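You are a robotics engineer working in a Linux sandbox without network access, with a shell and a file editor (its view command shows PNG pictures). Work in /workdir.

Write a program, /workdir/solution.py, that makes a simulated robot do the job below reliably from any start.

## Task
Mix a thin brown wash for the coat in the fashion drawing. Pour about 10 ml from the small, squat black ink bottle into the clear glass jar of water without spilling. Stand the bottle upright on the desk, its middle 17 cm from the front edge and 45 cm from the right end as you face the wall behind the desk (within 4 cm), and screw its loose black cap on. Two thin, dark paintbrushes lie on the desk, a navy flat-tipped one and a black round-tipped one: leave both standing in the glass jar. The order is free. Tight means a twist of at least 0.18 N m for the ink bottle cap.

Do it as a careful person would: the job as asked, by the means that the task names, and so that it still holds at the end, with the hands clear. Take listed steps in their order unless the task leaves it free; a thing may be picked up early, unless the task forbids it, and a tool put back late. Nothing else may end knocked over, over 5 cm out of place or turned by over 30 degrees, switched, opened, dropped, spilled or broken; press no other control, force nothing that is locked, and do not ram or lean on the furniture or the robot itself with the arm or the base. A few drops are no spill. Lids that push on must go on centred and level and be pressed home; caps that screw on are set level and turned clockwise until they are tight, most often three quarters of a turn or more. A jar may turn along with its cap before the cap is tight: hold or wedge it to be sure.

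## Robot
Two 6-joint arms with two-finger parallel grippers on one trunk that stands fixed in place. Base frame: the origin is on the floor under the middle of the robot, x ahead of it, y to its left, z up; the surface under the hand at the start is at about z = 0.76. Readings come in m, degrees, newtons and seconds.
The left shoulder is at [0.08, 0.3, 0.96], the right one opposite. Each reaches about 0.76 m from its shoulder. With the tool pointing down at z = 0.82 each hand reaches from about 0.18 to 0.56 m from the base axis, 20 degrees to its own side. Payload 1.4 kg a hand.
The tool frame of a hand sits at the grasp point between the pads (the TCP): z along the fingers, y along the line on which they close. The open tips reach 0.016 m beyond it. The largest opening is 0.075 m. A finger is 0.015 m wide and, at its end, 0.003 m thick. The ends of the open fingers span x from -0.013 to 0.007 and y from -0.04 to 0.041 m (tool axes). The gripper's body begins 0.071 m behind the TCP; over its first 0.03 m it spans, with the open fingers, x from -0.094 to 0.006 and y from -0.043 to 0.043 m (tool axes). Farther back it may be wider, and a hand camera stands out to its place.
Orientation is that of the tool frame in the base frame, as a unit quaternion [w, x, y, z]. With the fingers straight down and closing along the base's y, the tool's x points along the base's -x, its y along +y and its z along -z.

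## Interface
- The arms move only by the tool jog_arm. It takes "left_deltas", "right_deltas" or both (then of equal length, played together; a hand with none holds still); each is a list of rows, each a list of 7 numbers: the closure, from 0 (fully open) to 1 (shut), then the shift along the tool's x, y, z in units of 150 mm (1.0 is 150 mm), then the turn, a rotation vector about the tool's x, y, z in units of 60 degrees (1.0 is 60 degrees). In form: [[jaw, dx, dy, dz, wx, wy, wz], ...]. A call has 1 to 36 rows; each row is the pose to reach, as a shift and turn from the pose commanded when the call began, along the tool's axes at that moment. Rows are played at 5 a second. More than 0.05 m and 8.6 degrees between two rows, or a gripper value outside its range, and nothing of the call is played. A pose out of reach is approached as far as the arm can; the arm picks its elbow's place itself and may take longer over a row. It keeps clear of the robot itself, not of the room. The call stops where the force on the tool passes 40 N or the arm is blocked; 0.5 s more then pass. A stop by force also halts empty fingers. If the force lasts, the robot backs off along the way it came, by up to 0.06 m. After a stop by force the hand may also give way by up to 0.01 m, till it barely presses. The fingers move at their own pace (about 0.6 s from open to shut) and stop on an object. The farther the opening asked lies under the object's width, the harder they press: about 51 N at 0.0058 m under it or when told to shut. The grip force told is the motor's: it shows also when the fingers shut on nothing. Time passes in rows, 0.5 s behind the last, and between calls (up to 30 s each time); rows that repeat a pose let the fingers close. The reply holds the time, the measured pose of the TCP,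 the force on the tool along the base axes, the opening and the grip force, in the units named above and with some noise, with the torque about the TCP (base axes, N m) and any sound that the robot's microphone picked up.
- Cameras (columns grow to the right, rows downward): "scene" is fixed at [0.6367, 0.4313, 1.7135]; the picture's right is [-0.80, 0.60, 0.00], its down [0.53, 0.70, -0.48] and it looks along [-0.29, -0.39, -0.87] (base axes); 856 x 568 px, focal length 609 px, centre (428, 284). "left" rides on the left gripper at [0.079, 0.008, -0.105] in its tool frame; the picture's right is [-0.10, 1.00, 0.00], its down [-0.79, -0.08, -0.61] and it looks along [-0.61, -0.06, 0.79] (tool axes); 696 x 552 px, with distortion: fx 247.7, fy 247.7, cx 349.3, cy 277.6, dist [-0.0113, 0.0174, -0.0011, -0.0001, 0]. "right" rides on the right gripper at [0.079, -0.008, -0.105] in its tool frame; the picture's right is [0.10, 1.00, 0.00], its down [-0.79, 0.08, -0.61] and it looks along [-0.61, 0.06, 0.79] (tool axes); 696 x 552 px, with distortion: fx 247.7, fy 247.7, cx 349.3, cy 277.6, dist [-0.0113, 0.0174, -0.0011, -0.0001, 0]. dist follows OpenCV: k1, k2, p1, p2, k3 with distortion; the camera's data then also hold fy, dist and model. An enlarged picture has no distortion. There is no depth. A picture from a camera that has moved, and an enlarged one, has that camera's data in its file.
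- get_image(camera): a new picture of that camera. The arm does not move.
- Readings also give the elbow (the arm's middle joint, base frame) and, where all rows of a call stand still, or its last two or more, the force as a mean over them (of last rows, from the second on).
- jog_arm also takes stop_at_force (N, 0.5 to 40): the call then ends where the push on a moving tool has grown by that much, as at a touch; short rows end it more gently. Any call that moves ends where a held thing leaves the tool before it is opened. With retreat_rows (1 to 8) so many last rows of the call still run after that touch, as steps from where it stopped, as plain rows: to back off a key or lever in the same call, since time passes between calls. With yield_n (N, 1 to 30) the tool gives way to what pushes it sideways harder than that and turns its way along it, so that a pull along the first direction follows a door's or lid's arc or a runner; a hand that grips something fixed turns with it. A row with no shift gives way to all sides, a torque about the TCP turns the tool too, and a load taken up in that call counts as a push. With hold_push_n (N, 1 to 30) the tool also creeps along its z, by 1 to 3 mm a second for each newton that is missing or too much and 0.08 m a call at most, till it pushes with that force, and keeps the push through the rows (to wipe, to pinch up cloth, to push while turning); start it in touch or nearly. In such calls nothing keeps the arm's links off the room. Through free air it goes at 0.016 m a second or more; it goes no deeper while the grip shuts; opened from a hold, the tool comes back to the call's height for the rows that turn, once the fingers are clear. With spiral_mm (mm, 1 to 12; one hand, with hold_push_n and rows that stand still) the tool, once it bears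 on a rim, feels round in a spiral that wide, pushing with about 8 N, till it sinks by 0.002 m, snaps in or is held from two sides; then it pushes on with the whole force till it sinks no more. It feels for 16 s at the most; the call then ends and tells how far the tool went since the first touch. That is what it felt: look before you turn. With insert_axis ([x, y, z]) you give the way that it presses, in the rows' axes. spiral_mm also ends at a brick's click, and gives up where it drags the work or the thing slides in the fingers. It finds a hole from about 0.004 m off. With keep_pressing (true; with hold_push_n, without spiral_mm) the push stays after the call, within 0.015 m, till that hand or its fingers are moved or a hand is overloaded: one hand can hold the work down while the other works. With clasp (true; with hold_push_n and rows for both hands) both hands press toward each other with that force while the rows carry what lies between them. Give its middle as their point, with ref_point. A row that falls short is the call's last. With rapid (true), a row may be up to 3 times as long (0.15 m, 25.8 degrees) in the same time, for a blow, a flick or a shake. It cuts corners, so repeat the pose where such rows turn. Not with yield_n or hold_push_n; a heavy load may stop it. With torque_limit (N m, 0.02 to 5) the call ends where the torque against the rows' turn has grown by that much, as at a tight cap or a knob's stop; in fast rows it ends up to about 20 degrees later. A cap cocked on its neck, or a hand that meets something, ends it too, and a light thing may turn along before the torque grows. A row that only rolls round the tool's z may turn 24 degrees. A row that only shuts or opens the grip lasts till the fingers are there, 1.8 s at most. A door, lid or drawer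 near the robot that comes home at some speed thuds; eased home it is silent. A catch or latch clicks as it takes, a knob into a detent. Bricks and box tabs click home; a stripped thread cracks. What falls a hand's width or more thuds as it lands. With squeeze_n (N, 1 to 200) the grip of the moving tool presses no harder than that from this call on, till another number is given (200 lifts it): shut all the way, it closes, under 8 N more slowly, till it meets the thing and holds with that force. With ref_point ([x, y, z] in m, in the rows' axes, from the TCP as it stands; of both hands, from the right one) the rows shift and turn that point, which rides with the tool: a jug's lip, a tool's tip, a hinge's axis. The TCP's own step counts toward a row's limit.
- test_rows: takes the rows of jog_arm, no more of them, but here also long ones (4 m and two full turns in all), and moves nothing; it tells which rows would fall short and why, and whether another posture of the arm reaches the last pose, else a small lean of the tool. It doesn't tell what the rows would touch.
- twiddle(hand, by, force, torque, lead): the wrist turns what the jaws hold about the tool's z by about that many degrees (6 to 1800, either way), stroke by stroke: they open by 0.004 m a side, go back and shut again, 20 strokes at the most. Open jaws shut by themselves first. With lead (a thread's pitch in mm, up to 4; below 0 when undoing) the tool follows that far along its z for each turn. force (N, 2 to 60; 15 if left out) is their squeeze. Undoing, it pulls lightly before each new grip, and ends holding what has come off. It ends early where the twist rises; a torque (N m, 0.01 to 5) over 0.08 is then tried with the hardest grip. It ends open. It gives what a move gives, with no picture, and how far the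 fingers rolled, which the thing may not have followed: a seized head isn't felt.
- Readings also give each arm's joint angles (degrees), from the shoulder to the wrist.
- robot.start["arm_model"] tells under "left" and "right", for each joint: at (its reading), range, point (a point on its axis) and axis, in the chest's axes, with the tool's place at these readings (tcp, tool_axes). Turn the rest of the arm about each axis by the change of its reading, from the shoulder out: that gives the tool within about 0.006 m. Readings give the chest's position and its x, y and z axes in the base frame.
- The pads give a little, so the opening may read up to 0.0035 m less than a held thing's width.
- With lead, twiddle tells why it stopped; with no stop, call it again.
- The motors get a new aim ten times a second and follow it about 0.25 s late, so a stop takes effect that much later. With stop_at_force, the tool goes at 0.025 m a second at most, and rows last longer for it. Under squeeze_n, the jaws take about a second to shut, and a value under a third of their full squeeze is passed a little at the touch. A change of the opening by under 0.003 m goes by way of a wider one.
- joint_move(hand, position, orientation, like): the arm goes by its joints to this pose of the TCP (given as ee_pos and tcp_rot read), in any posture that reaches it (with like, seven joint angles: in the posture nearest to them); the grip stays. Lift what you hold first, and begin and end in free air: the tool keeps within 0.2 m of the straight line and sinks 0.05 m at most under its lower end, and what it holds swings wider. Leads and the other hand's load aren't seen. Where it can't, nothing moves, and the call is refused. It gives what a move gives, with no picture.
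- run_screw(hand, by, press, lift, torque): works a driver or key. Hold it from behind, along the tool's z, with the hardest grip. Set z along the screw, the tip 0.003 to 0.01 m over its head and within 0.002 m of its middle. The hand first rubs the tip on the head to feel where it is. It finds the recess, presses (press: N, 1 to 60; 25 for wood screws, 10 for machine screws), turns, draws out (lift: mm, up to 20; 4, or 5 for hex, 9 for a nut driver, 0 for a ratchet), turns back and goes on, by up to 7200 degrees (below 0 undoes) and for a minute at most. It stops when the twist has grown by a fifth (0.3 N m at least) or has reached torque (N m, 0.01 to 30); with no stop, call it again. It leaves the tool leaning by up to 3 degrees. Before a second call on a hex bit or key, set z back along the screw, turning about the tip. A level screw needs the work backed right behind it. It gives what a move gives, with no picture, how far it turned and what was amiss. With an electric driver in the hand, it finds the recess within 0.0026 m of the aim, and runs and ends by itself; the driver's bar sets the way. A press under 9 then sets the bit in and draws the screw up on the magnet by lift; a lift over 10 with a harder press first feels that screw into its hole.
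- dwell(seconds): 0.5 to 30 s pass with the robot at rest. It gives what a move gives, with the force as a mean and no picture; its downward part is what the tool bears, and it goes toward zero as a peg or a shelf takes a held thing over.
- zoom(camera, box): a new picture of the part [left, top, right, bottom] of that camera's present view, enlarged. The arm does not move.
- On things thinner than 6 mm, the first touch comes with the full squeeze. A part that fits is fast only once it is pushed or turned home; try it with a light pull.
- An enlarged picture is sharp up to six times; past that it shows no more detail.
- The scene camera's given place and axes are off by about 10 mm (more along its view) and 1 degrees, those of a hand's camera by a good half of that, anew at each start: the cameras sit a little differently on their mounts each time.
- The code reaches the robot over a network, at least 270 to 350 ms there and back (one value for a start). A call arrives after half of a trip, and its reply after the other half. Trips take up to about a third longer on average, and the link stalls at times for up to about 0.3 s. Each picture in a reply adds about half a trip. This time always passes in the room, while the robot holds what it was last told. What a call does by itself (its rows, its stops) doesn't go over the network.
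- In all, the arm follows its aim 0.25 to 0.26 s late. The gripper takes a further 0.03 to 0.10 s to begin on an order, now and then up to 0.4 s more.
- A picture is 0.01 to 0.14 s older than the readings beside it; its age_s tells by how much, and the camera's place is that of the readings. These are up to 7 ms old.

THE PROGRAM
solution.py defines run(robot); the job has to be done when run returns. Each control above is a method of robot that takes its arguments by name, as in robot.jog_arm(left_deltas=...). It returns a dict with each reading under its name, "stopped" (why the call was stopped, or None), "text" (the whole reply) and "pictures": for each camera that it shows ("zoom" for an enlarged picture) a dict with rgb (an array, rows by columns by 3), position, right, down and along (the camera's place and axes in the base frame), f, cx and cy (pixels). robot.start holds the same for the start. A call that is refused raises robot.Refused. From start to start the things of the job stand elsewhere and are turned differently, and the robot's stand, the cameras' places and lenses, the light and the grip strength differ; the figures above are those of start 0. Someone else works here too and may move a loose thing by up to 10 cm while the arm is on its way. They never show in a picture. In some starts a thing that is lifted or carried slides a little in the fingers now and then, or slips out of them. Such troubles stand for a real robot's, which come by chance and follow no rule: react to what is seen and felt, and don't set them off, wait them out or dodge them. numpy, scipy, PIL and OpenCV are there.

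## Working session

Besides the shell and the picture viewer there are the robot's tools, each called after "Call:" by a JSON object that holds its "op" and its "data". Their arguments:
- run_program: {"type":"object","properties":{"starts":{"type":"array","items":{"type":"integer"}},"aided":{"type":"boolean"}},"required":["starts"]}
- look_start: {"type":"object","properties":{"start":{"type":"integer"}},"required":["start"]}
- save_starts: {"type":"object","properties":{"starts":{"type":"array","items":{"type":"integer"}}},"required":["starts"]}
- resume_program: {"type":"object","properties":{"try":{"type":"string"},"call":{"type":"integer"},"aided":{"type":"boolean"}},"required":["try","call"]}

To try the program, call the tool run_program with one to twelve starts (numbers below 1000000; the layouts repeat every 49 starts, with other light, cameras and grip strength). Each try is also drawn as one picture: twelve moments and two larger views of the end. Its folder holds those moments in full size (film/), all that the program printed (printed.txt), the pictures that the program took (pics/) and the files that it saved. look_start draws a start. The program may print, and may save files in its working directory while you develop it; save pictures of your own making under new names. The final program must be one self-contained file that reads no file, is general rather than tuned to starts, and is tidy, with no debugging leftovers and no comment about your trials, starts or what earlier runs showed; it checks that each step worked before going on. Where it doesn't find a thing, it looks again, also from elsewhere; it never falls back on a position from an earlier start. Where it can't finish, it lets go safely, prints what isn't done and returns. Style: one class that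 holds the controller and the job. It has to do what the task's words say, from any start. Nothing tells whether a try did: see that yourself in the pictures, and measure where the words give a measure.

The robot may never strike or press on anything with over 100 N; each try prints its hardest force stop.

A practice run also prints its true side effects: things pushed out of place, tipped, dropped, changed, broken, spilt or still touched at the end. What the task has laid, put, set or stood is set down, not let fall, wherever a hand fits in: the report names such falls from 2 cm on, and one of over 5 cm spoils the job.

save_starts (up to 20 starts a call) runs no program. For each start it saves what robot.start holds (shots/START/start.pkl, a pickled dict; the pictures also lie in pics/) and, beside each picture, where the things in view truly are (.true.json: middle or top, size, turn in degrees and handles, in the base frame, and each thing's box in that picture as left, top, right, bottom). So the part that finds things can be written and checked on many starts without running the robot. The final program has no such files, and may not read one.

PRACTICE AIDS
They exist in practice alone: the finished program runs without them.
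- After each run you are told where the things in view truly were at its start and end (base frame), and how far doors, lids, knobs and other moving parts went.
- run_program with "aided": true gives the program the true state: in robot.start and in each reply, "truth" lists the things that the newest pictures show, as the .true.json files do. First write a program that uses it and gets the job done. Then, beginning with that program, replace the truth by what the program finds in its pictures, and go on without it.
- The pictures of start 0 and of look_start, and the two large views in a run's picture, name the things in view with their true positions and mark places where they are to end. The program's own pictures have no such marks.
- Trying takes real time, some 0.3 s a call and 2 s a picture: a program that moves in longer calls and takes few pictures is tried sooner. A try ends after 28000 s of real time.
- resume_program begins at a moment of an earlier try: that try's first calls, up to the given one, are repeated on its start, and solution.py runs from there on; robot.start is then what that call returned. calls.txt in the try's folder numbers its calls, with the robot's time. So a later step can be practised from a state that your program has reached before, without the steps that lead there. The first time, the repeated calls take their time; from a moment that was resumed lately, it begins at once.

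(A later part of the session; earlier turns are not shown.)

```bash
cd /workdir && cat src/42_things.py
```

```text
def pixel_size(view, points):
    return np.linalg.norm(points - view.T[:3, 3], axis=-1) / view.f


def shown(view, points, posts=()):
    """Whether a view shows points: within the picture, not behind an arm and not behind one of the posts."""
    seen = sample(view.clear, project(view, points)) > 0.99
    for centre, radius, top in posts:
        ray = view.T[:3, 3] - points
        share = ((centre - points)[..., :2] * ray[..., :2]).sum(-1) / (ray[..., :2] ** 2).sum(-1)
        share = np.clip(share, 0, np.maximum((top - points[..., 2]) / np.maximum(ray[..., 2], 1e-3), 0))
        seen &= np.linalg.norm((points + share[..., None] * ray - centre)[..., :2], axis=-1) > radius
    return seen


def from_above(views, plan, height, names, posts=()):
    """The views' images on a level plane, averaged by their sharpness there, and where any view shows it."""
    points = plan.points + height * EZ
    total, count = np.zeros((len(names),) + points.shape[:2], np.float32), np.zeros(points.shape[:2], np.float32)
    for view in views:
        inside = np.argwhere(sample(view.clear, project(view, points[::8, ::8])) > 0)
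        if not len(inside):
            continue
        part = tuple(slice(max(8 * a - 8, 0), 8 * b + 9) for a, b in zip(inside.min(0), inside.max(0)))
        p = points[part]
        steep = unit(view.T[:3, 3] - p)[..., 2]
        weight = shown(view, p, posts) * (steep > 0.3) * steep ** 2 / (footprint(view, p) * 1000 + 0.7) ** 2
        uv = project(view, p)
        count[part] += weight
        for image, name in zip(total, names):
            image[part] += weight * sample(getattr(view, name), uv)
    return *(total / np.maximum(count, 1e-6)), count > 0.01


def ring_mean(image, known, plan, inner, outer):
    """Means over a ring around each cell; zero where too little of the ring is known."""
    steps = np.arange(-int(outer / plan.step), int(outer / plan.step) + 1) * plan.step
    radius = np.hypot(steps[:, None], steps)
    kernel = ((radius >= inner) & (radius <= outer)).astype(np.float32)
    total, count = (cv2.filter2D(a.astype(np.float32), -1, kernel / kernel.sum(), borderType=cv2.BORDER_CONSTANT)
                    for a in (image * known, known))
    return total / np.maximum(count, 0.75)


def peaks(score, plan, least, count=4):
    tops = np.argwhere((score == ndimage.maximum_filter(score, int(0.04 / plan.step))) & (score > least) & plan.allowed)
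    return [plan.points[i, j] for i, j in sorted(tops, key=lambda cell: -score[tuple(cell)])[:count]]


def outline(view, T, profile):
    """Points on the outline of a turned shape at T, and the directions that lead out of it across the view."""
    eye = apply(inv(T), view.T[:3, 3])
    out = unit(np.diff(profile, axis=0)[:, ::-1] * (1, -1))
    around = rot(EZ, np.arange(0, 360, 6.0))[:, :, 0]
    facing = out[:, :1] * (around @ eye - profile[:-1, :1]) + out[:, 1:] * (eye[2] - profile[:-1, 1:]) > 0
    convex = out[:-1, 0] * out[1:, 1] - out[:-1, 1] * out[1:, 0] > 0
    i, j = np.nonzero((facing[:-1] != facing[1:]) & convex[:, None])
    parts = [(profile[i + 1], out[i] + out[i + 1], around[j], np.cross(EZ, around[j]))]
    for a, b, n in zip(profile, profile[1:], out):
        cosine = (n @ a - n[1] * eye[2]) / (n[0] * np.hypot(*eye[:2]) + 1e-12)
        for side in (-1, 1) if abs(cosine) < 1 else ():
            way = rot(EZ, heading_of(eye) + side * np.degrees(np.arccos(cosine)))[:, 0]
            places = np.linspace(a, b, 3 + int(np.linalg.norm(b - a) / 0.0013))[1:-1]
            parts.append((places, *(np.tile(v, (len(places), 1)) for v in (n, way, (b - a)[0] * way + (b - a)[1] * EZ))))
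    place, normal, way, tangent = (np.concatenate(column) for column in zip(*parts))
    points = place[:, :1] * way + place[:, 1:] * EZ
    across = unit(np.cross(points - eye, tangent))
    across *= np.sign((across * (normal[:, :1] * way + normal[:, 1:] * EZ)).sum(1))[:, None]
    sight = (points + 0.001 * across)[:, None] + unit(points - eye)[:, None] * np.linspace(-0.05, 0.05, 41)[:, None]
    free = np.all(np.hypot(sight[..., 0], sight[..., 1]) >= np.interp(sight[..., 2], *profile[1:-1].T[::-1], 0, 0), 1)
    return apply(T, points[free]), across[free] @ T[:3, :3].T


def edges(view, image, points, across, reach, least):
    """How far along the given directions an image falls most steeply; NaN where it falls by less than least."""
    pixel = np.median(pixel_size(view, points))
    step = max(pixel / 2, reach / 30, 0.00012)
    n = int(reach / step) + 1
    uv = project(view, points[:, None] + np.arange(-n - 4, n + 5)[:, None] * step * across[:, None])
    values = sample(image, uv)
    fall = -ndimage.gaussian_filter1d(values, 1.3, order=1)[:, 3:-3]
    k = 1 + np.argmax(fall[:, 1:-1] * (1 - 0.4 * np.linspace(-1, 1, 2 * n + 1) ** 2), axis=1)
    rows = np.arange(len(k))
    a, b, c = (fall[rows, k + d] for d in (-1, 0, 1))
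    offset = (k - n - 1 + np.clip((a - c) / np.minimum(2 * (a - 2 * b + c), -1e-9), -0.5, 0.5)) * step
    visible = sample(view.clear, uv)[rows[:, None], k[:, None] + np.arange(7)].min(1) > 0.99
    return np.where(visible & (values[rows, k] - values[rows, k + 6] > least), offset, np.nan), visible, pixel


def fit_shape(views, T, profile, spread, reach, image='dark', least=0.3):
    """Moves a turned shape onto its outline in the views, by turns and shifts along its own axes whose likely
    sizes are spread (degrees, mm). Gives its pose and the share of the visible outline that was found."""
    spread, moved, found, total = np.maximum(spread, 1e-4), np.zeros(6), 0, 0
    for scale in (1, 0.6, 0.35, 0.2, 0.2):
        rows, found, total = [], 0, 0
        for view in views:
            points, across = outline(view, T, profile)
            if shown(view, points).sum() < 6:
                continue
            offset, visible, pixel = edges(view, getattr(view, image), points, across, max(reach * scale, 0.0012), least)
            good, noise = ~np.isnan(offset), np.hypot(0.25, 500 * pixel)
            local, way = apply(inv(T), points[good]) * 1000, across[good] @ T[:3, :3]
            rows.append(np.c_[np.radians(np.cross(local, way)), way, offset[good] * 1000] / noise)
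            found += (np.abs(offset[good]) < 0.0006 + 0.5 * pixel).sum() / noise
            total += max(visible.sum(), 0.4 * len(points)) / noise
        if sum(map(len, rows)) < 12:
            return T, 0.0
        rows, x = np.concatenate(rows), np.zeros(6)
        for _ in range(8):
            miss = rows[:, 6] - rows[:, :6] @ x
            weight = 0.2 / (1 + (miss / max(1.5 * np.median(np.abs(miss)), 0.7)) ** 2) ** 2
            J = rows[:, :6] * weight[:, None]
            x = np.linalg.solve(J.T @ rows[:, :6] + np.diag(spread ** -2.0), J.T @ rows[:, 6] - moved / spread ** 2)
        T, moved = T @ pose(turned(x[:3]), x[3:] / 1000), moved + x
    return T, found / total


def best_shape(views, places, profile, spread, reach, needed, **options):
    fits = [fit_shape(views, pose(p=place), profile, spread, reach, **options) for place in places]
    T, support = max(fits, key=lambda fit: fit[1], default=(None, 0))
    return T[:3, 3] if support > needed else None


def find_bottle(views, plan, profile, posts=()):
    """The foot of the ink bottle: a black dome with desk around it."""
    dark, desk, known = from_above(views, plan, 0.028, ('dark', 'desk'), posts)
    score = np.minimum(ring_mean(dark, known, plan, 0, 0.014), ring_mean(dark, known, plan, 0.014, 0.02))
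    score *= 1 - ring_mean(dark, known, plan, 0.028, 0.038)
    score *= np.minimum(ring_mean(desk, known, plan, 0.032, 0.05) / 0.35, 1)
    return best_shape(views, peaks(score, plan, 0.45), profile, (0, 0, 0, 10, 10, 0), 0.007, 0.5)


def find_cap(views, plan, posts=()):
    """The pose of the cap, a low black ring, with z toward its opening, in which a pale liner shows."""
    dark, desk, known = from_above(views, plan, 0.007, ('dark', 'desk'), posts)
    score = ring_mean(dark, known, plan, 0.006, 0.0125) * (1 - ring_mean(dark, known, plan, 0.017, 0.023))
    score *= np.minimum(ring_mean(desk, known, plan, 0.018, 0.032) / 0.3, 1)
    foot = best_shape(views, peaks(score, plan, 0.42), CAP, (0, 0, 0, 10, 10, 0), 0.005, 0.45)
    if foot is None:
        return None
    inside = make_plan(foot - 0.012, foot + 0.012, 0.0005)
    bright, radius = from_above(views, inside, 0.008, ('bright',))[0], np.linalg.norm(inside.points - foot, axis=-1)
    open_up = bright[radius < 0.004].mean() - bright[np.abs(radius - 0.0095) < 0.0015].mean() > 0.18
    return pose(p=foot) if open_up else pose(leaning(0, 0), foot + CAP_HEIGHT * EZ)


def find_jar(views, plan, level=None, guesses=()):
    """The middle of the water's surface, which is greyer than the desk seen through the glass around it."""
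    places = list(guesses)
    for height in (0.045, 0.06, 0.075) if level is None else (level - DESK,):
        watery, desk, known = from_above(views, plan, height, ('watery', 'desk'))
        score = ring_mean(watery, known, plan, 0, 0.034) * (1 - ring_mean(watery, known, plan, 0.043, 0.065))
        score *= np.minimum(ring_mean(desk, known, plan, 0.05, 0.08) / 0.35, 1)
        places += [place + height * EZ for place in peaks(score, plan, 0.3, 3)]
    surface = np.array([(0, -0.0001), (WATER_RADIUS, -0.0001), (WATER_RADIUS, 0), (0, 0)])
    return best_shape(views, places, surface, (0, 0, 0, 10, 10, 10 if level is None else 0.5), 0.012, 0.35,
                      image='pale', least=0.06)


def rod(begin, end):
    return np.array([(0, begin), (BRUSH_RADIUS, begin), (BRUSH_RADIUS, end), (0, end)])


def lying(point, direction):
    """The frame of a brush that lies on the desk: z along it, x up."""
    direction = unit(direction * (1, 1, 0))
    return pose(np.c_[EZ, np.cross(direction, EZ), direction], on_desk(point, BRUSH_RADIUS))


def rod_pattern(views, T, along, posts=()):
    """Along a frame's z: the brightness across a thin rod against its background, how much paler its middle is,
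    and where these are known."""
    points = apply(T, along[:, None] * EZ)
    offsets = np.array([-7, -6, -3.4, -1.4, -0.7, 0, 0.7, 1.4, 3.4, 6, 7]) / 1000
    total, count = np.zeros((2, len(along), len(offsets))), np.zeros(len(along))
    for view in views:
        across = np.cross(T[:3, 2], unit(points - view.T[:3, 3]))
        strip = points[:, None] + offsets[:, None] * unit(across)[:, None]
        bright, pale = (sample(image, project(view, strip)) for image in (view.bright, view.pale))
        behind = np.minimum(bright[:, :2].mean(1), bright[:, -2:].mean(1))
        weight = shown(view, strip, posts).all(1) * (behind > 0.5) * np.linalg.norm(across, axis=1)
        weight = weight / (pixel_size(view, points) * 1000 + 0.4) ** 3
        total += weight[:, None] * np.array([bright / np.maximum(behind, 0.5)[:, None], pale])
        count += weight
    bright, pale = total / np.maximum(count, 1e-9)[:, None]
    return bright[:, 2:-2], pale[:, 4:-4].mean(1) - pale[:, [0, -1]].max(1), count > 0.02


def match_brush(views, T, name, reach, posts=()):
    """Slides a brush's pattern along a frame's z. Gives the frame at the bristles' tip and the length that fits."""
    ferrule, handle, end, length = BRUSHES[name]
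    along = np.arange(-reach - 0.015, reach + length + 0.015, 0.001)
    across, pale, known = rod_pattern(views, T, along, posts)
    core = ndimage.uniform_filter1d(across[:, 2:-2].mean(1), 3)
    dark = np.clip((0.62 - across[:, 1:-1].min(1)) / 0.12, -1, 1)
    if (known & (dark > 0)).sum() < 50:
        return T, -1.0
    thin = np.clip((across[:, [0, -1]].mean(1) - 0.68) / 0.08, -1, 1)
    metal = np.minimum((core - 1.25 * np.percentile(core[known & (dark > 0)], 40) - 0.02) / 0.07,
                       np.maximum(pale - 0.25, 0.72 - core) / 0.1)
    signs = (np.minimum(-dark, 0), np.zeros(len(along)), np.clip(metal, -1, 1), np.minimum(dark, thin),
             np.clip((core - 1.2) / 0.15, -1, 1))
    s = np.arange(-0.015, length + 0.0145, 0.001)
    part = np.select([s < -0.002, s < ferrule, s < handle, s < end, s < length], range(5), 0)
    sums = np.array([np.correlate(sign * known, 1.0 * (part == k), 'valid') for k, sign in enumerate(signs)]) / 1000
    gain = ndimage.uniform_filter1d((2, 0, 1.5, 1, 1.5) @ sums, 3)
    k = np.argmax(gain)
    return T @ pose(p=(along[k] + 0.015) * EZ), gain[k] if sums[2, k] > 0.004 else 0.0


def align_brush(views, T, name, reach):
    return fit_shape(views, T, rod(*BRUSHES[name][1:3]), (3, 0, 0, 0, 4, 0), reach, least=0.2)[0]


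def find_brushes(views, plan, names, posts=()):
    """The frames of brushes on the desk, by name: thin dark rods with a paler ferrule at the bristles' end."""
    bright, known = from_above(views, plan, BRUSH_RADIUS, ('bright',), posts)
    bright = np.where(known, np.minimum(bright, 1), 0).astype(np.float32)
    beside = cv2.morphologyEx(bright, cv2.MORPH_CLOSE, cv2.getStructuringElement(cv2.MORPH_ELLIPSE, (11, 11)))
    thin = ((bright < 0.72 * beside) & (beside > 0.65) & known & plan.allowed).astype(np.uint8)
    segments = cv2.HoughLinesP(thin, 1, np.pi / 360, 35, minLineLength=45, maxLineGap=6)
    ends = [plan.points[s[1::2], s[0::2]] for s in ([] if segments is None else segments.reshape(-1, 4))]
    lines, fits = [], []
    for a, b in sorted(ends, key=lambda pair: -np.linalg.norm(pair[0] - pair[1])):
        if len(lines) > 24 or any(np.all(np.abs(apply(inv(T), [a, b])[:, 1:]) < (0.005, 0.16)) for T in lines):
            continue
        half = np.linalg.norm(b - a) / 2
        T = fit_shape(views, lying((a + b) / 2, b - a), rod(-half, half), (4, 0, 0, 0, 4, 0), 0.004, least=0.2)[0]
        lines.append(T)
        for name in BRUSHES:
            for way in (T[:3, 2], -T[:3, 2]):
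                fits.append((name, *match_brush(views, lying(T[:3, 3] - 0.1 * way, way), name, 0.1, posts), len(lines)))
    found, taken = {}, set()
    for name, T, gain, line in sorted(fits, key=lambda fit: -fit[2]):
        within = sample(plan.allowed, cells(plan, apply(T, [(0, 0, 0.02), (0, 0, 0.06)]))).all()
        if gain > 0.075 and within and name not in found and line not in taken:
            found[name] = align_brush(views, T, name, 0.002)
            taken.add(line)
    return {name: T for name, T in found.items() if name in names}


def find_standing(views, jar):
    """The frames, at the tips, of up to two thin dark handles that lean on the jar's rim."""
    azimuth, skew, tilt = grid(np.arange(0, 360, 3), np.arange(-48, 49, 6), np.arange(4, 36, 2))
    R = rot(EZ, azimuth + skew) @ rot(EY, tilt)
    rim = jar + (JAR_MOUTH - BRUSH_RADIUS) * rot(EZ, azimuth)[..., 0] + JAR_HEIGHT * EZ
    tips = rim - R[..., 2] * (JAR_HEIGHT - JAR_FLOOR) / R[:, 2, 2:]
    poses = pose(R, tips)[np.linalg.norm((tips - jar)[:, :2], axis=1) < WATER_RADIUS + 0.002]
    points = apply(poses, np.linspace(0.075, 0.156, 18)[:, None] * EZ)
    scores = []
    for view in views:
        size = 2 * int(0.006 / pixel_size(view, jar + JAR_HEIGHT * EZ)) + 3
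        beside = cv2.morphologyEx(view.bright, cv2.MORPH_CLOSE, cv2.getStructuringElement(cv2.MORPH_ELLIPSE, (size, size)))
        thin = cv2.GaussianBlur(np.clip(2 - 2 * view.bright / beside, 0, 1), (0, 0), size / 14)
        scores.append(sample(np.where(view.clear, thin, 0.2), project(view, points), 0.2))
    scores, found = np.array(scores), []
    for _ in range(2):
        score = np.sqrt(np.maximum(scores.mean(2), 0)).mean(0) ** 2
        if score.max() < 0.4:
            break
        found.append(poses[np.argmax(score)])
        scores[:, np.linalg.norm(apply(inv(found[-1]), points)[..., :2], axis=-1) < 0.004] = 0.1
    return found
```

```bash
cd /workdir && cat src/50_control.py src/60_survey.py
```

```text
class InkWash:
    """The controller and the job."""

    def __init__(self, robot):
        self.robot = robot
        self.now = robot.start
        self.errors = {hand: ERROR_MEAN.copy() for hand in SIDE}
        self.aim = {hand: self.joints(hand) for hand in SIDE}
        self.press = {hand: 0.0 for hand in SIDE}
        self.command = dict(self.aim)                        # the aim and the lead for the press together
        self.adrift = {hand: True for hand in SIDE}          # whether the command is only guessed
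        self.slack = {hand: 0.0 for hand in SIDE}
        self.jaw = {hand: OPEN for hand in SIDE}
        self.held = {hand: None for hand in SIDE}            # a thing's name and its pose in the tool frame
        self.random = np.random.default_rng(0)
        self.lenses = robot.start['pictures']
        self.scene = make_view(self.lenses['scene']).T
        self.plan = make_plan((0.1, -0.66), (0.88, 0.66), 0.001)
        self.reference = None
        self.fixes = []                                      # hand pictures that were located on the desk
        self.tips = {}
        self.desk = None
        self.posts = {}                                      # upright obstacles: centre, radius, top
        self.floor = HIGH_FLOOR
        self.where = {}                                      # the poses of the things on the desk
        self.level = None                                    # the height of the water's surface
        self.gaps = None                                     # the distance to clutter, on the grid
        self.done = set()

    # ------------------------------------------------------------ where the arms are

    def call(self, name, **arguments):
        reply = getattr(self.robot, name)(**arguments)
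        if 'left_ee_pos' in reply:
            self.now = reply
        return reply

    def joints(self, hand):
        """The joint readings, sharpened with the finer reading of the TCP."""
        j, s = self.now[hand + '_joint angles'], SIDE[hand]
        q = np.array([-s * j[0], j[1], j[3], j[4], -s * (j[5] - 90), -s * j[6]])
        p = forward(hand, q + np.r_[np.zeros((1, 6)), 0.01 * np.eye(6)])[:, :3, 3]
        J = (p[1:] - p[0]).T / 0.01
        return q + J.T @ np.linalg.solve(J @ J.T + 0.003 ** 2 * np.eye(3), self.now[hand + '_ee_pos'] - p[0])

    def opening(self, hand):
        return self.now[hand + '_opening']

    @staticmethod
    def foot(hand, errors):
        return pose(p=errors[15:] / 1000) @ pivot(turned(errors[12:15]), shoulder(hand))

    def true_chain(self, hand, q, errors=None, slack=None):
        errors = self.errors[hand] if errors is None else errors
        slack = self.slack[hand] if slack is None else slack
        q = q + errors[:6] + sag(hand, q) + np.multiply.outer(slack, np.eye(6)[0])
        foot = self.foot(hand, errors)
        return [foot @ frame for frame in chain(hand, q)]

    def tcp(self, hand):
        return self.true_chain(hand, self.joints(hand))[-1]

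    def mount(self, hand, errors=None):
        errors = self.errors[hand] if errors is None else errors
        return camera_mount(hand) @ pose(turned(errors[6:9]), errors[9:12] / 1000)

    def camera(self, hand):
        return self.tcp(hand) @ self.mount(hand)

    def solve(self, hand, T):
        """The joint readings at which the TCP truly is at T."""
        q = inverse(hand, inv(self.foot(hand, self.errors[hand])) @ T)
        return q - self.errors[hand][:6] - sag(hand, q) - self.slack[hand] * np.eye(6)[0]

    # ------------------------------------------------------------ free room

    def load(self, hand, loaded=True):
        """What a hand carries, as balls in the tool frame."""
        if not (loaded and self.held[hand]):
            return np.zeros((0, 4))
        balls = COVERS[self.held[hand].name]
        return np.c_[apply(self.held[hand].T, balls[:, :1] * EZ), balls[:, 1]]

    def balls(self, hand, q, opening=None, loaded=True):
        """Centres and radii of balls that cover an arm, its hand and its load."""
        frames = self.true_chain(hand, q)
        own = np.r_[self.load(hand, loaded), hand_balls(hand, self.opening(hand) if opening is None else opening)]
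        arm = np.stack([apply(frames[link], centre) for link, centre, _ in ARM_BALLS], -2)
        return (np.concatenate([apply(frames[-1], own[:, :3]), arm], -2),
                np.r_[own[:, 3], [radius for _, _, radius in ARM_BALLS]])

    def room(self, hand, q, opening=None, ignore=(), loaded=True, other=None):
        """The least distance from an arm to anything, for each set of joint angles. The 'other' arm and posts
        may be ignored by name, and the 'desk' as far as fingers and load are concerned."""
        q = np.atleast_2d(q)
        result = np.full(len(q), -1.0)
        others, other_radii = self.balls(OTHER[hand], self.joints(OTHER[hand]) if other is None else other, None, loaded)
        for chunk in np.array_split(np.nonzero(joint_room(q) > 0)[0], 1 + len(q) // 400):
            if not len(chunk):
                continue
            p, radius = self.balls(hand, q[chunk], opening, loaded)
            d = np.minimum(box_distance(p, (-0.11, -0.41, 0.82), (0.125, 0.41, 0.9)) - 0.01,
                           post_distance(p, (0, 0), 0.04, 2.0))
            d = np.minimum(d, post_distance(p, (0, 0), 0.1, 0.9))
            elbow = chain(hand, q[chunk])[2][:, None, :3, 3] - shoulder(hand)
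            own = p[:, :-len(ARM_BALLS)] - shoulder(hand)
            share = np.clip((own * elbow).sum(-1) / (elbow * elbow).sum(-1), -0.3, 1)[..., None]
            d[:, :-len(ARM_BALLS)] = np.minimum(d[:, :-len(ARM_BALLS)], np.linalg.norm(own - share * elbow, axis=-1) - 0.065)
            high = ('desk' in ignore) * (len(self.load(hand, loaded)) + len(finger_points(0)))
            d[:, high:] = np.minimum(d[:, high:], p[:, high:, 2] - self.floor)
            if self.desk is not None:
                local = apply(inv(self.desk), p)
                for box in KEEP_OUT:
                    d = np.minimum(d, box_distance(local, *box))
            for name, post in self.posts.items():
                if name not in ignore:
                    d = np.minimum(d, post_distance(p, *post))
            d = (d - radius).min(-1)
            if 'other' not in ignore:
                close = np.nonzero(box_distance(p, others.min(0), others.max(0)).min(-1) < 0.13)[0]
                for k in close:
                    gaps = cdist(p[k], others) - radius[:, None] - other_radii
                    d[k] = min(d[k], gaps.min() - 0.005)
            result[chunk] = d
        return result

    @staticmethod
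    def joint_line(a, b):
        return np.linspace(a, b, 2 + int(np.abs(b - a).max() / 1.5))

    def line(self, hand, A, B):
        steps = max(np.linalg.norm(B[:3, 3] - A[:3, 3]) / 0.005, np.linalg.norm(turn_of(B[:3, :3] @ A[:3, :3].T)) / 2)
        return self.solve(hand, between(A, B, 1 + int(steps)))

    def level_line(self, hand, a, b):
        """A straight line between two sets of joint angles, turning about the vertical the way the joints would."""
        poses = self.true_chain(hand, self.joint_line(a, b))[-1]
        swing = wrap(np.diff(heading_of(poses[:, :3, 1]))).sum()
        middle = pose(rot(EZ, swing / 2) @ poses[0, :3, :3], poses[[0, -1], :3, 3].mean(0))
        return np.r_[self.line(hand, poses[0], middle), self.line(hand, middle, poses[-1])]

    def passable(self, hand, path, margin, ignore=()):
        """Whether a path keeps the margin; near its ends it may come as close as they are."""
        if joint_room(path).min() <= 0 or np.abs(np.diff(path, axis=0)).max() > 12:
            return False
        room = self.room(hand, path, ignore=ignore)
        run = np.r_[0, np.cumsum(np.linalg.norm(np.diff(forward(hand, path)[:, :3, 3], axis=0), axis=1))]
        need = np.minimum(room[0] + 0.15 * run, room[-1] + 0.15 * (run[-1] - run)) - 0.002
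        return bool(np.all(room >= np.minimum(margin, need)))

    def route(self, hand, goal, level=False, margin=0.025):
        """A free path to the goal's joint angles, above the jar's height if it can be. A level one stays low and
        turns the load only about the vertical."""
        begin = self.joints(hand)
        A, B = self.true_chain(hand, begin)[-1], self.true_chain(hand, goal)[-1]

        def join(stops):
            return np.concatenate([self.level_line(hand, a, b) if level else self.joint_line(a, b)
                                   for a, b in zip(stops, stops[1:])])

        def raised(T, q, height, inward):
            to_foot = unit((shoulder(hand) - T[:3, 3]) * (1, 1, 0))
            for more in (0, 0.03, 0.06):
                up = self.solve(hand, shifted(T, max(height - T[2, 3], 0) * EZ + (inward + more) * to_foot))
                if joint_room(up) > 1:
                    return up
            return q

        def options():
            low = level or np.linalg.norm(B[:2, 3] - A[:2, 3]) < 0.08
            for height in DESK + np.array([0, 0.09, 0.13, 0.17, 0.21, 0.25] if low else [0.17, 0.21, 0.25, 0.13, 0.09, 0]):
                for inward in (0, 0.04):
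                    yield [raised(A, begin, height, inward), raised(B, goal, height, inward)]
            for _ in range(250):
                height, inward = DESK + self.random.uniform(0.03, 0.24, 2), self.random.uniform(0, 0.08, 2)
                first, last = raised(A, begin, height[0], inward[0]), raised(B, goal, height[1], inward[1])
                if level:
                    halfway = self.true_chain(hand, (first + last) / 2)[-1]
                    R = rot(EZ, heading_of(halfway[:3, 1]) - heading_of(A[:3, 1])) @ A[:3, :3]
                    middle = self.solve(hand, pose(R, halfway[:3, 3] + self.random.normal(0, (0.08, 0.08, 0.03))))
                else:
                    middle = (first + last) / 2 + self.random.normal(0, (15, 15, 15, 25, 20, 30))
                if joint_room(middle) > 0:
                    yield [first, middle, last]

        for need in (margin, margin / 2, margin / 5):
            for stops in options():
                path = join([begin, *stops, goal])
                if self.passable(hand, path, need):
                    return path
        return None

    # ------------------------------------------------------------ moving

    def send(self, hand, aims, jaws=None, press=None, **options):
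        """Plays joint angles as rows. To press down with a force, the soft joints are led on by what it bends them."""
        aims = np.array(aims)
        jaws = np.full(len(aims), self.jaw[hand]) if jaws is None else jaws
        forces = np.linspace(self.press[hand], self.press[hand] if press is None else press, len(aims) + 1)[1:]
        commands = aims + forces[:, None] * bending(hand, aims)
        steps = inv(forward(hand, self.command[hand])) @ forward(hand, commands)
        rows = np.c_[1 - np.clip(jaws, 0, OPEN) / OPEN, steps[:, :3, 3] / 0.15, turn_of(steps[:, :3, :3]) / 60]
        before = self.joints(hand)
        reply = self.call('jog_arm', **{hand + '_deltas': rows.tolist()}, **options)
        self.jaw[hand], self.press[hand], self.aim[hand], self.command[hand] = jaws[-1], forces[-1], aims[-1], commands[-1]
        for step in np.diff(np.r_[before[0], aims[2:-4, 0], self.joints(hand)[0]]):
            self.slack[hand] = float(np.clip(self.slack[hand] - step, -SLACK, SLACK))
        self.adrift[hand] = bool(reply['stopped']) or np.abs(self.lead(hand)).max() > 4 + forces[-1] / 3
        if self.adrift[hand]:
            self.aim[hand] = self.joints(hand)
        return reply

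    def lead(self, hand):
        """How far the joints' aim is ahead of them."""
        return self.aim[hand] - self.joints(hand)

    def anchor(self, hand):
        """Makes the commanded pose known again, by commanding the present one outright."""
        q = self.joints(hand)
        T = forward(hand, q)
        x, y, z, w = Rotation.from_matrix(T[:3, :3]).as_quat()
        try:
            self.call('joint_move', hand=hand, position=T[:3, 3].tolist(), orientation=[w, x, y, z])
        except self.robot.Refused:
            pass
        self.aim[hand], self.command[hand], self.press[hand], self.adrift[hand] = q, q, 0.0, False

    def follow(self, hand, path, speed=1.0, **options):
        """Runs along a path of joint angles, easing in and out and leading each joint by its friction."""
        if self.adrift[hand]:
            self.anchor(hand)
        T = forward(hand, path)
        run = np.maximum(np.linalg.norm(np.diff(T[:, :3, 3], axis=0), axis=1) / 0.032,
                         np.linalg.norm(turn_of(T[1:, :3, :3] @ inv(T[:-1])[:, :3, :3]), axis=1) / 6.5)
        run = np.r_[0, np.cumsum(np.maximum(run, np.abs(np.diff(path, axis=0)).max(1) / 8) + 1e-6)] / speed
        count = int(np.ceil(run[-1])) + 2
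        pace = np.minimum(np.minimum(np.arange(1, count + 1), np.arange(count, 0, -1)) / 2.0, 1)
        marks = np.cumsum(pace) / pace.sum() * run[-1]
        stops = np.stack([np.interp(marks, run, path[:, j]) for j in range(6)], -1)
        lead, last, aims = self.lead(hand), path[0].copy(), []
        for q in stops:
            moved = np.abs(q - last) > 0.08
            way = np.sign(q - last)
            kept = np.clip(lead * way, 0.5 * FRICTION, 1.3 * FRICTION)
            lead = np.where(moved, way * np.where(lead * way > 0, kept, 0.75 * FRICTION), lead)
            last = np.where(moved, q, last)
            aims.append(np.clip(q + lead, LIMITS[:, 0] - 3, LIMITS[:, 1]))
        for part in np.array_split(np.array(aims), 1 + (len(aims) - 1) // 36):
            reply = self.send(hand, part, **options)
            if self.adrift[hand]:
                return reply['stopped'] or 'it fell short'
        return None

    def settle(self, hand, T, tolerance=0.0008, point=np.zeros(3)):
        """Creeps against the joints' friction till a point of the tool is where the pose T has it."""
        for _ in range(7):
            q = self.joints(hand)
            true = self.true_chain(hand, q + np.r_[np.zeros((1, 6)), 0.01 * np.eye(6)])[-1]
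            miss = apply(T, point) - apply(true[0], point)
            twist = turn_of(T[:3, :3] @ true[0, :3, :3].T)
            if np.linalg.norm(miss) < tolerance and np.linalg.norm(twist) < 1000 * tolerance:
                break
            J = np.c_[(apply(true[1:], point) - apply(true[0], point)) * 1000,
                      turn_of(true[1:, :3, :3] @ true[0, :3, :3].T) * 0.7].T / 0.01
            lead = self.lead(hand)
            cost = np.full(6, 0.3)
            for _ in range(3):
                step = np.linalg.solve(J.T @ J + np.diag(cost), J.T @ np.r_[miss * 1000, twist * 0.7])
                cost = np.where(step * lead < 0, np.maximum(cost, 2.5), cost)
            way = np.sign(step)
            lead = np.where(np.abs(step) > 0.04, way * np.maximum(lead * way + 0.03, 0.7 * FRICTION) + step, lead)
            lead = np.clip(lead, -1.5 - 2 * FRICTION, 1.5 + 2 * FRICTION)
            if self.send(hand, [np.clip(q + lead, LIMITS[:, 0] - 3, LIMITS[:, 1])])['stopped']:
                break
        return np.linalg.norm(apply(T, point) - apply(self.tcp(hand), point))

    def travel(self, hand, goal, level=False, speed=1.0, margin=0.025):
        """Goes through free room to joint angles or to a pose."""
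        goal = self.solve(hand, goal) if np.ndim(goal) == 2 else goal
        path = self.route(hand, goal, level, margin) if joint_room(goal) > 0 else None
        if path is None:
            raise RuntimeError(f'the {hand} hand finds no free way')
        stopped = self.follow(hand, path, speed)
        if stopped:
            raise RuntimeError(f'the {hand} hand was stopped: {stopped}')

    def slide(self, hand, T, speed=0.4, tolerance=None, point=np.zeros(3), **options):
        """Goes straight to a pose nearby; tells why it was stopped, if it was."""
        path = self.line(hand, self.tcp(hand), T)
        if np.isnan(path).any():
            goal = self.solve(hand, T)
            if np.isnan(goal).any():
                raise RuntimeError(f'the {hand} hand cannot reach that far')
            path = self.joint_line(self.joints(hand), goal)
        stopped = self.follow(hand, np.clip(path, LIMITS[:, 0] - 3, LIMITS[:, 1]), speed, **options)
        if tolerance and not stopped:
            self.settle(hand, T, tolerance, point)
        return stopped

    def grip(self, hand, opening, force=200, rows=3):
        """Opens or shuts the fingers where they are; gives the opening reached."""
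        self.send(hand, [self.aim[hand]] * rows, np.full(rows, opening), squeeze_n=force)
        return self.opening(hand)

    # ------------------------------------------------------------ looking

    def mask_arms(self, view, hands=SIDE):
        """Marks the pixels that the arms may cover."""
        covered = np.zeros(view.clear.shape, np.uint8)
        for hand in hands:
            centres, radii = self.balls(hand, self.joints(hand))
            depths = (centres - view.T[:3, 3]) @ view.T[:3, 2]
            for uv, radius, depth in zip(project(view, centres), radii, depths):
                if depth > 0.02 and uv[0] > -9000:
                    size = int(view.f * (radius + 0.012) / depth * 1.15)
                    cv2.circle(covered, (int(uv[0]), int(uv[1])), size, 1, -1)
        view.clear &= covered == 0

    def mask_own_hand(self, view, hand):
        """Marks the pixels that the camera's own gripper covers."""
        local = SimpleNamespace(**{**vars(view), 'T': self.mount(hand)})
        fingers = finger_points(self.opening(hand))
        body = np.stack(grid((-0.1, -0.04, 0.008), (-0.07, 0, 0.07), (-0.06, -0.09, -0.105)), -1)
        covered = np.zeros(view.clear.shape, np.uint8)
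        for part in (fingers[fingers[:, 1] < 0], fingers[fingers[:, 1] > 0], body):
            uv = project(local, part) if len(part) else np.zeros((0, 2))
            if np.any(uv[:, 0] > -9000):
                cv2.fillConvexPoly(covered, cv2.convexHull(uv[uv[:, 0] > -9000].astype(np.int32)), 1)
        size = 2 * int(view.f / 90) + 1
        view.clear &= cv2.dilate(covered, np.ones((size, size), np.uint8)) == 0

    def zoom(self, camera, T, points, least):
        """An enlarged picture around points, at least so many pixels of the whole view wide."""
        whole = make_view(self.lenses[camera], T)
        uv = project(whole, np.atleast_2d(points))
        uv = uv[uv[:, 0] > -9000]
        size = np.array(whole.rgb.shape[1::-1])
        if not len(uv):
            return None
        low, high = np.clip(uv.min(0), 0, size), np.clip(uv.max(0), 0, size)
        if np.any(uv.max(0) < 8) or np.any(uv.min(0) > size - 8):
            return None
        half = size / 2 * min(max(((high - low) / size).max(), least / size[0]), 1)
        middle = np.clip((low + high) / 2, half, size - half)
        box = [int(v) for v in np.r_[middle - half, middle + half]]
        view = make_view(self.call('zoom', camera=camera, box=box)['pictures']['zoom'], T)
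        view.hand = camera if camera in SIDE else None
        self.mask_arms(view, [hand for hand in SIDE if hand != camera])
        if view.hand:
            self.mask_own_hand(view, camera)
        return view

    def look(self, hand, fix=True, rough=False):
        """A picture of a hand's camera. Where it shows enough of the desk, it adds to the arm's calibration."""
        picture = self.call('get_image', camera=hand)['pictures'][hand]
        view = make_view(picture, self.camera(hand))
        view.hand, view.q, view.slack = hand, self.joints(hand), self.slack[hand]
        self.mask_arms(view, [OTHER[hand]])
        self.mask_own_hand(view, hand)
        view.match = locate(view, self.plan, self.reference, rough) if fix else None
        if view.match is not None:
            self.fixes.append(view)
            if not rough:
                self.fit_arms()
        return view

    def scene_tiles(self):
        """The desk within reach, as enlarged pictures of the scene camera."""
        tiles = []
        for x, y in zip(*grid((0.3, 0.66), (-0.42, 0.0, 0.42))):
            corners = on_desk(np.stack(grid((x - 0.19, x + 0.19), (y - 0.22, y + 0.22)), -1))
            tiles.append(self.zoom('scene', self.scene, corners, 140))
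        return [tile for tile in tiles if tile is not None]

    def draw_reference(self, tiles):
        total, count = 0, 0
        for tile in tiles:
            tile.T = self.scene
            pattern, mask = grain(tile, self.plan)
            total, count = total + pattern, count + mask
        self.reference = (total / np.maximum(count, 1)).astype(np.float32)

    # ------------------------------------------------------------ calibration

    def arm_misfit(self, hand, errors, views, carry=lambda T: T):
        """How far an arm with these errors is from explaining its pictures, in standard deviations."""
        misfit = [(errors - ERROR_MEAN) / ERROR_SPREAD]
        mount = self.mount(hand, errors)
        if views:
            q, slack = np.array([v.q for v in views]), np.array([v.slack for v in views])
            model = self.true_chain(hand, q, errors, slack)[-1] @ mount
            seen = carry(np.array([v.T for v in views]))
            off = np.c_[turn_of(seen[:, :3, :3] @ inv(model)[:, :3, :3]), (seen - model)[:, :3, 3] * 1000]
            misfit.append((off / np.hypot([v.match.spread for v in views], (0.08,) * 3 + (0.35,) * 3)).ravel())
        if hand in self.tips:
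            tips = apply(inv(mount), FINGER_TIPS)
            misfit.append((tips / tips[:, 2:] - self.tips[hand])[:, :2].ravel() / 0.003)
        return np.concatenate(misfit)

    def fit_arms(self):
        for hand in SIDE:
            views = [view for view in self.fixes if view.hand == hand]
            self.errors[hand] = least_squares(lambda errors: self.arm_misfit(hand, errors, views), self.errors[hand],
                                              loss='soft_l1', f_scale=2, x_scale=ERROR_SPREAD, max_nfev=8).x

    def calibrate(self):
        """Finds the scene camera's true pose and the errors of both arms from the located pictures."""
        seen = [(view.match.points - self.scene[:3, 3]) @ self.scene[:3, :3] for view in self.fixes]

        def refit(tilt):
            scene = nudged(self.scene, np.r_[tilt, 0, 0, 0, 0])
            return scene, [fit_camera(v.T, v.match.directions, hit(scene, s)) for v, s in zip(self.fixes, seen)]

        tilt = least_squares(lambda t: np.concatenate([fit[1] for fit in refit(t - 1)[1]] + [(t - 1) * 0.3]),
                             np.ones(2), loss='soft_l1', f_scale=0.4, diff_step=0.02, max_nfev=8).x - 1
        self.scene, fits = refit(tilt)
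        for view, fit in zip(self.fixes, fits):
            view.T = fit[0]
        centre = on_desk(self.scene[:3, 3])

        def carried(x, T):
            R = rot(EZ, x[2])
            return pose(R @ T[..., :3, :3],
                        centre + (1 + x[3] / 1000) * (T[..., :3, 3] - centre) @ R.T + np.r_[x[:2], 0] / 1000)

        def misfit(x):
            return np.concatenate([x[:4] / (12, 12, 1.2, 20)] + [
                self.arm_misfit(hand, errors, [v for v in self.fixes if v.hand == hand], lambda T: carried(x, T))
                for hand, errors in zip(SIDE, np.split(x[4:], 2))])

        x = least_squares(misfit, np.r_[np.zeros(4), ERROR_MEAN, ERROR_MEAN], max_nfev=15).x
        x = least_squares(misfit, x, loss='soft_l1', f_scale=2, max_nfev=15).x
        self.errors = dict(zip(SIDE, np.split(x[4:], 2)))
        self.scene = carried(x, self.scene)
        for view in self.fixes:
            view.T = carried(x, view.T)

    def park(self, hand):
        """Draws an arm back to its own side, out of the cameras' way."""
        parked = np.array([SIDE[hand] * 58, -5, 112, 38, 0, 0.0])
        if np.abs(self.joints(hand) - parked).max() > 3:
            self.jaw[hand] = self.jaw[hand] if self.held[hand] else OPEN
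            self.travel(hand, parked)

    def survey_postures(self, hand, count):
        """Varied postures from which a hand's camera sees much of the desk's grain."""
        n = 2500
        place = np.c_[self.random.uniform((0.22, -0.6), (0.68, 0.6), (n, 2)), self.random.uniform(0.92, 1.0, n)]
        heading = heading_of(place - shoulder(hand)) + self.random.uniform(-90, 90, n)
        R = leaning(heading, self.random.uniform(0, 60, n)) @ rot(EZ, self.random.uniform(-180, 180, n))
        q = self.solve(hand, pose(R, place))
        q = q[(joint_room(q) > 6) & (q[:, 2] > 48) & (q[:, 2] < 140) & (q[:, 1] > -30)]
        q = q[self.room(hand, q) > 0.03]
        known = ndimage.uniform_filter((self.reference != 0).astype(np.float32), 31)
        through = np.c_[np.stack(grid(np.linspace(-1.1, 1.1, 9), np.linspace(-1.0, -0.15, 5)), -1), np.ones(45)]
        share = []
        for T in self.true_chain(hand, q)[-1] @ self.mount(hand):
            points = hit(T, through)
            near = ((through @ T[:3, :3].T)[:, 2] < 0) & (np.linalg.norm(points - T[:3, 3], axis=1) < 0.5)
            share.append(np.mean(near * sample(known, cells(self.plan, points))))
        share = np.array(share)
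        if not len(q):
            return []
        q = q[share >= min(0.45, np.sort(share)[::-1][:40][-1])]
        scale = np.array([18, 18, 25, 25, 18, 55])
        chosen = [np.argmin(np.linalg.norm((q - np.median(q, 0)) / scale, axis=1))]
        while len(chosen) < min(count, len(q)):
            chosen.append(np.argmax(cdist(q / scale, q[chosen] / scale).min(1)))
        left, order = list(q[chosen]), [self.joints(hand)]
        while left:
            order.append(left.pop(int(np.argmin([np.abs(p - order[-1]).max() for p in left]))))
        return order[1:]

    def tour(self, hand, count, rough=False):
        """Pictures of a hand's camera from all over the desk."""
        views = []
        for q in self.survey_postures(hand, count):
            path = self.route(hand, q)
            if path is not None and not self.follow(hand, path):
                self.call('dwell', seconds=0.5)
                views.append(self.look(hand, rough=rough))
        return views

    def survey(self):
        """Finds the desk, calibrates the cameras and the arms, and gives the pictures taken."""
        first = make_view(self.lenses['scene'])
        self.desk = find_desk([first])[0]
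        for hand in SIDE:
            self.anchor(hand)
            self.slide(hand, shifted(self.tcp(hand), 0.035 * EZ), speed=0.6)
            self.park(hand)
        whole = make_view(self.call('get_image', camera='scene')['pictures']['scene'], self.scene)
        self.desk = find_desk([first, whole])[0]
        tiles = self.scene_tiles()
        self.draw_reference(tiles)
        views = []
        for hand in SIDE:
            for count in (7, 6):
                views += self.tour(hand, count, rough=True)
                if sum(view.hand == hand for view in self.fixes) >= 5:
                    break
            else:
                raise RuntimeError(f'the {hand} camera does not recognise the desk')
            self.tips[hand] = finger_tips([view for view in self.fixes if view.hand == hand], hand)
            self.park(hand)
        self.calibrate()
        self.draw_reference(tiles)
        whole.T = self.scene
        views = tiles + [view for view in views if view.match is not None]
        self.desk, complete = find_desk([whole] + views)
        for hand in ('right', 'left'):
            if not complete:
                self.desk, complete = find_desk([whole] + views + self.tour(hand, 8))
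                self.park(hand)
        return views
```

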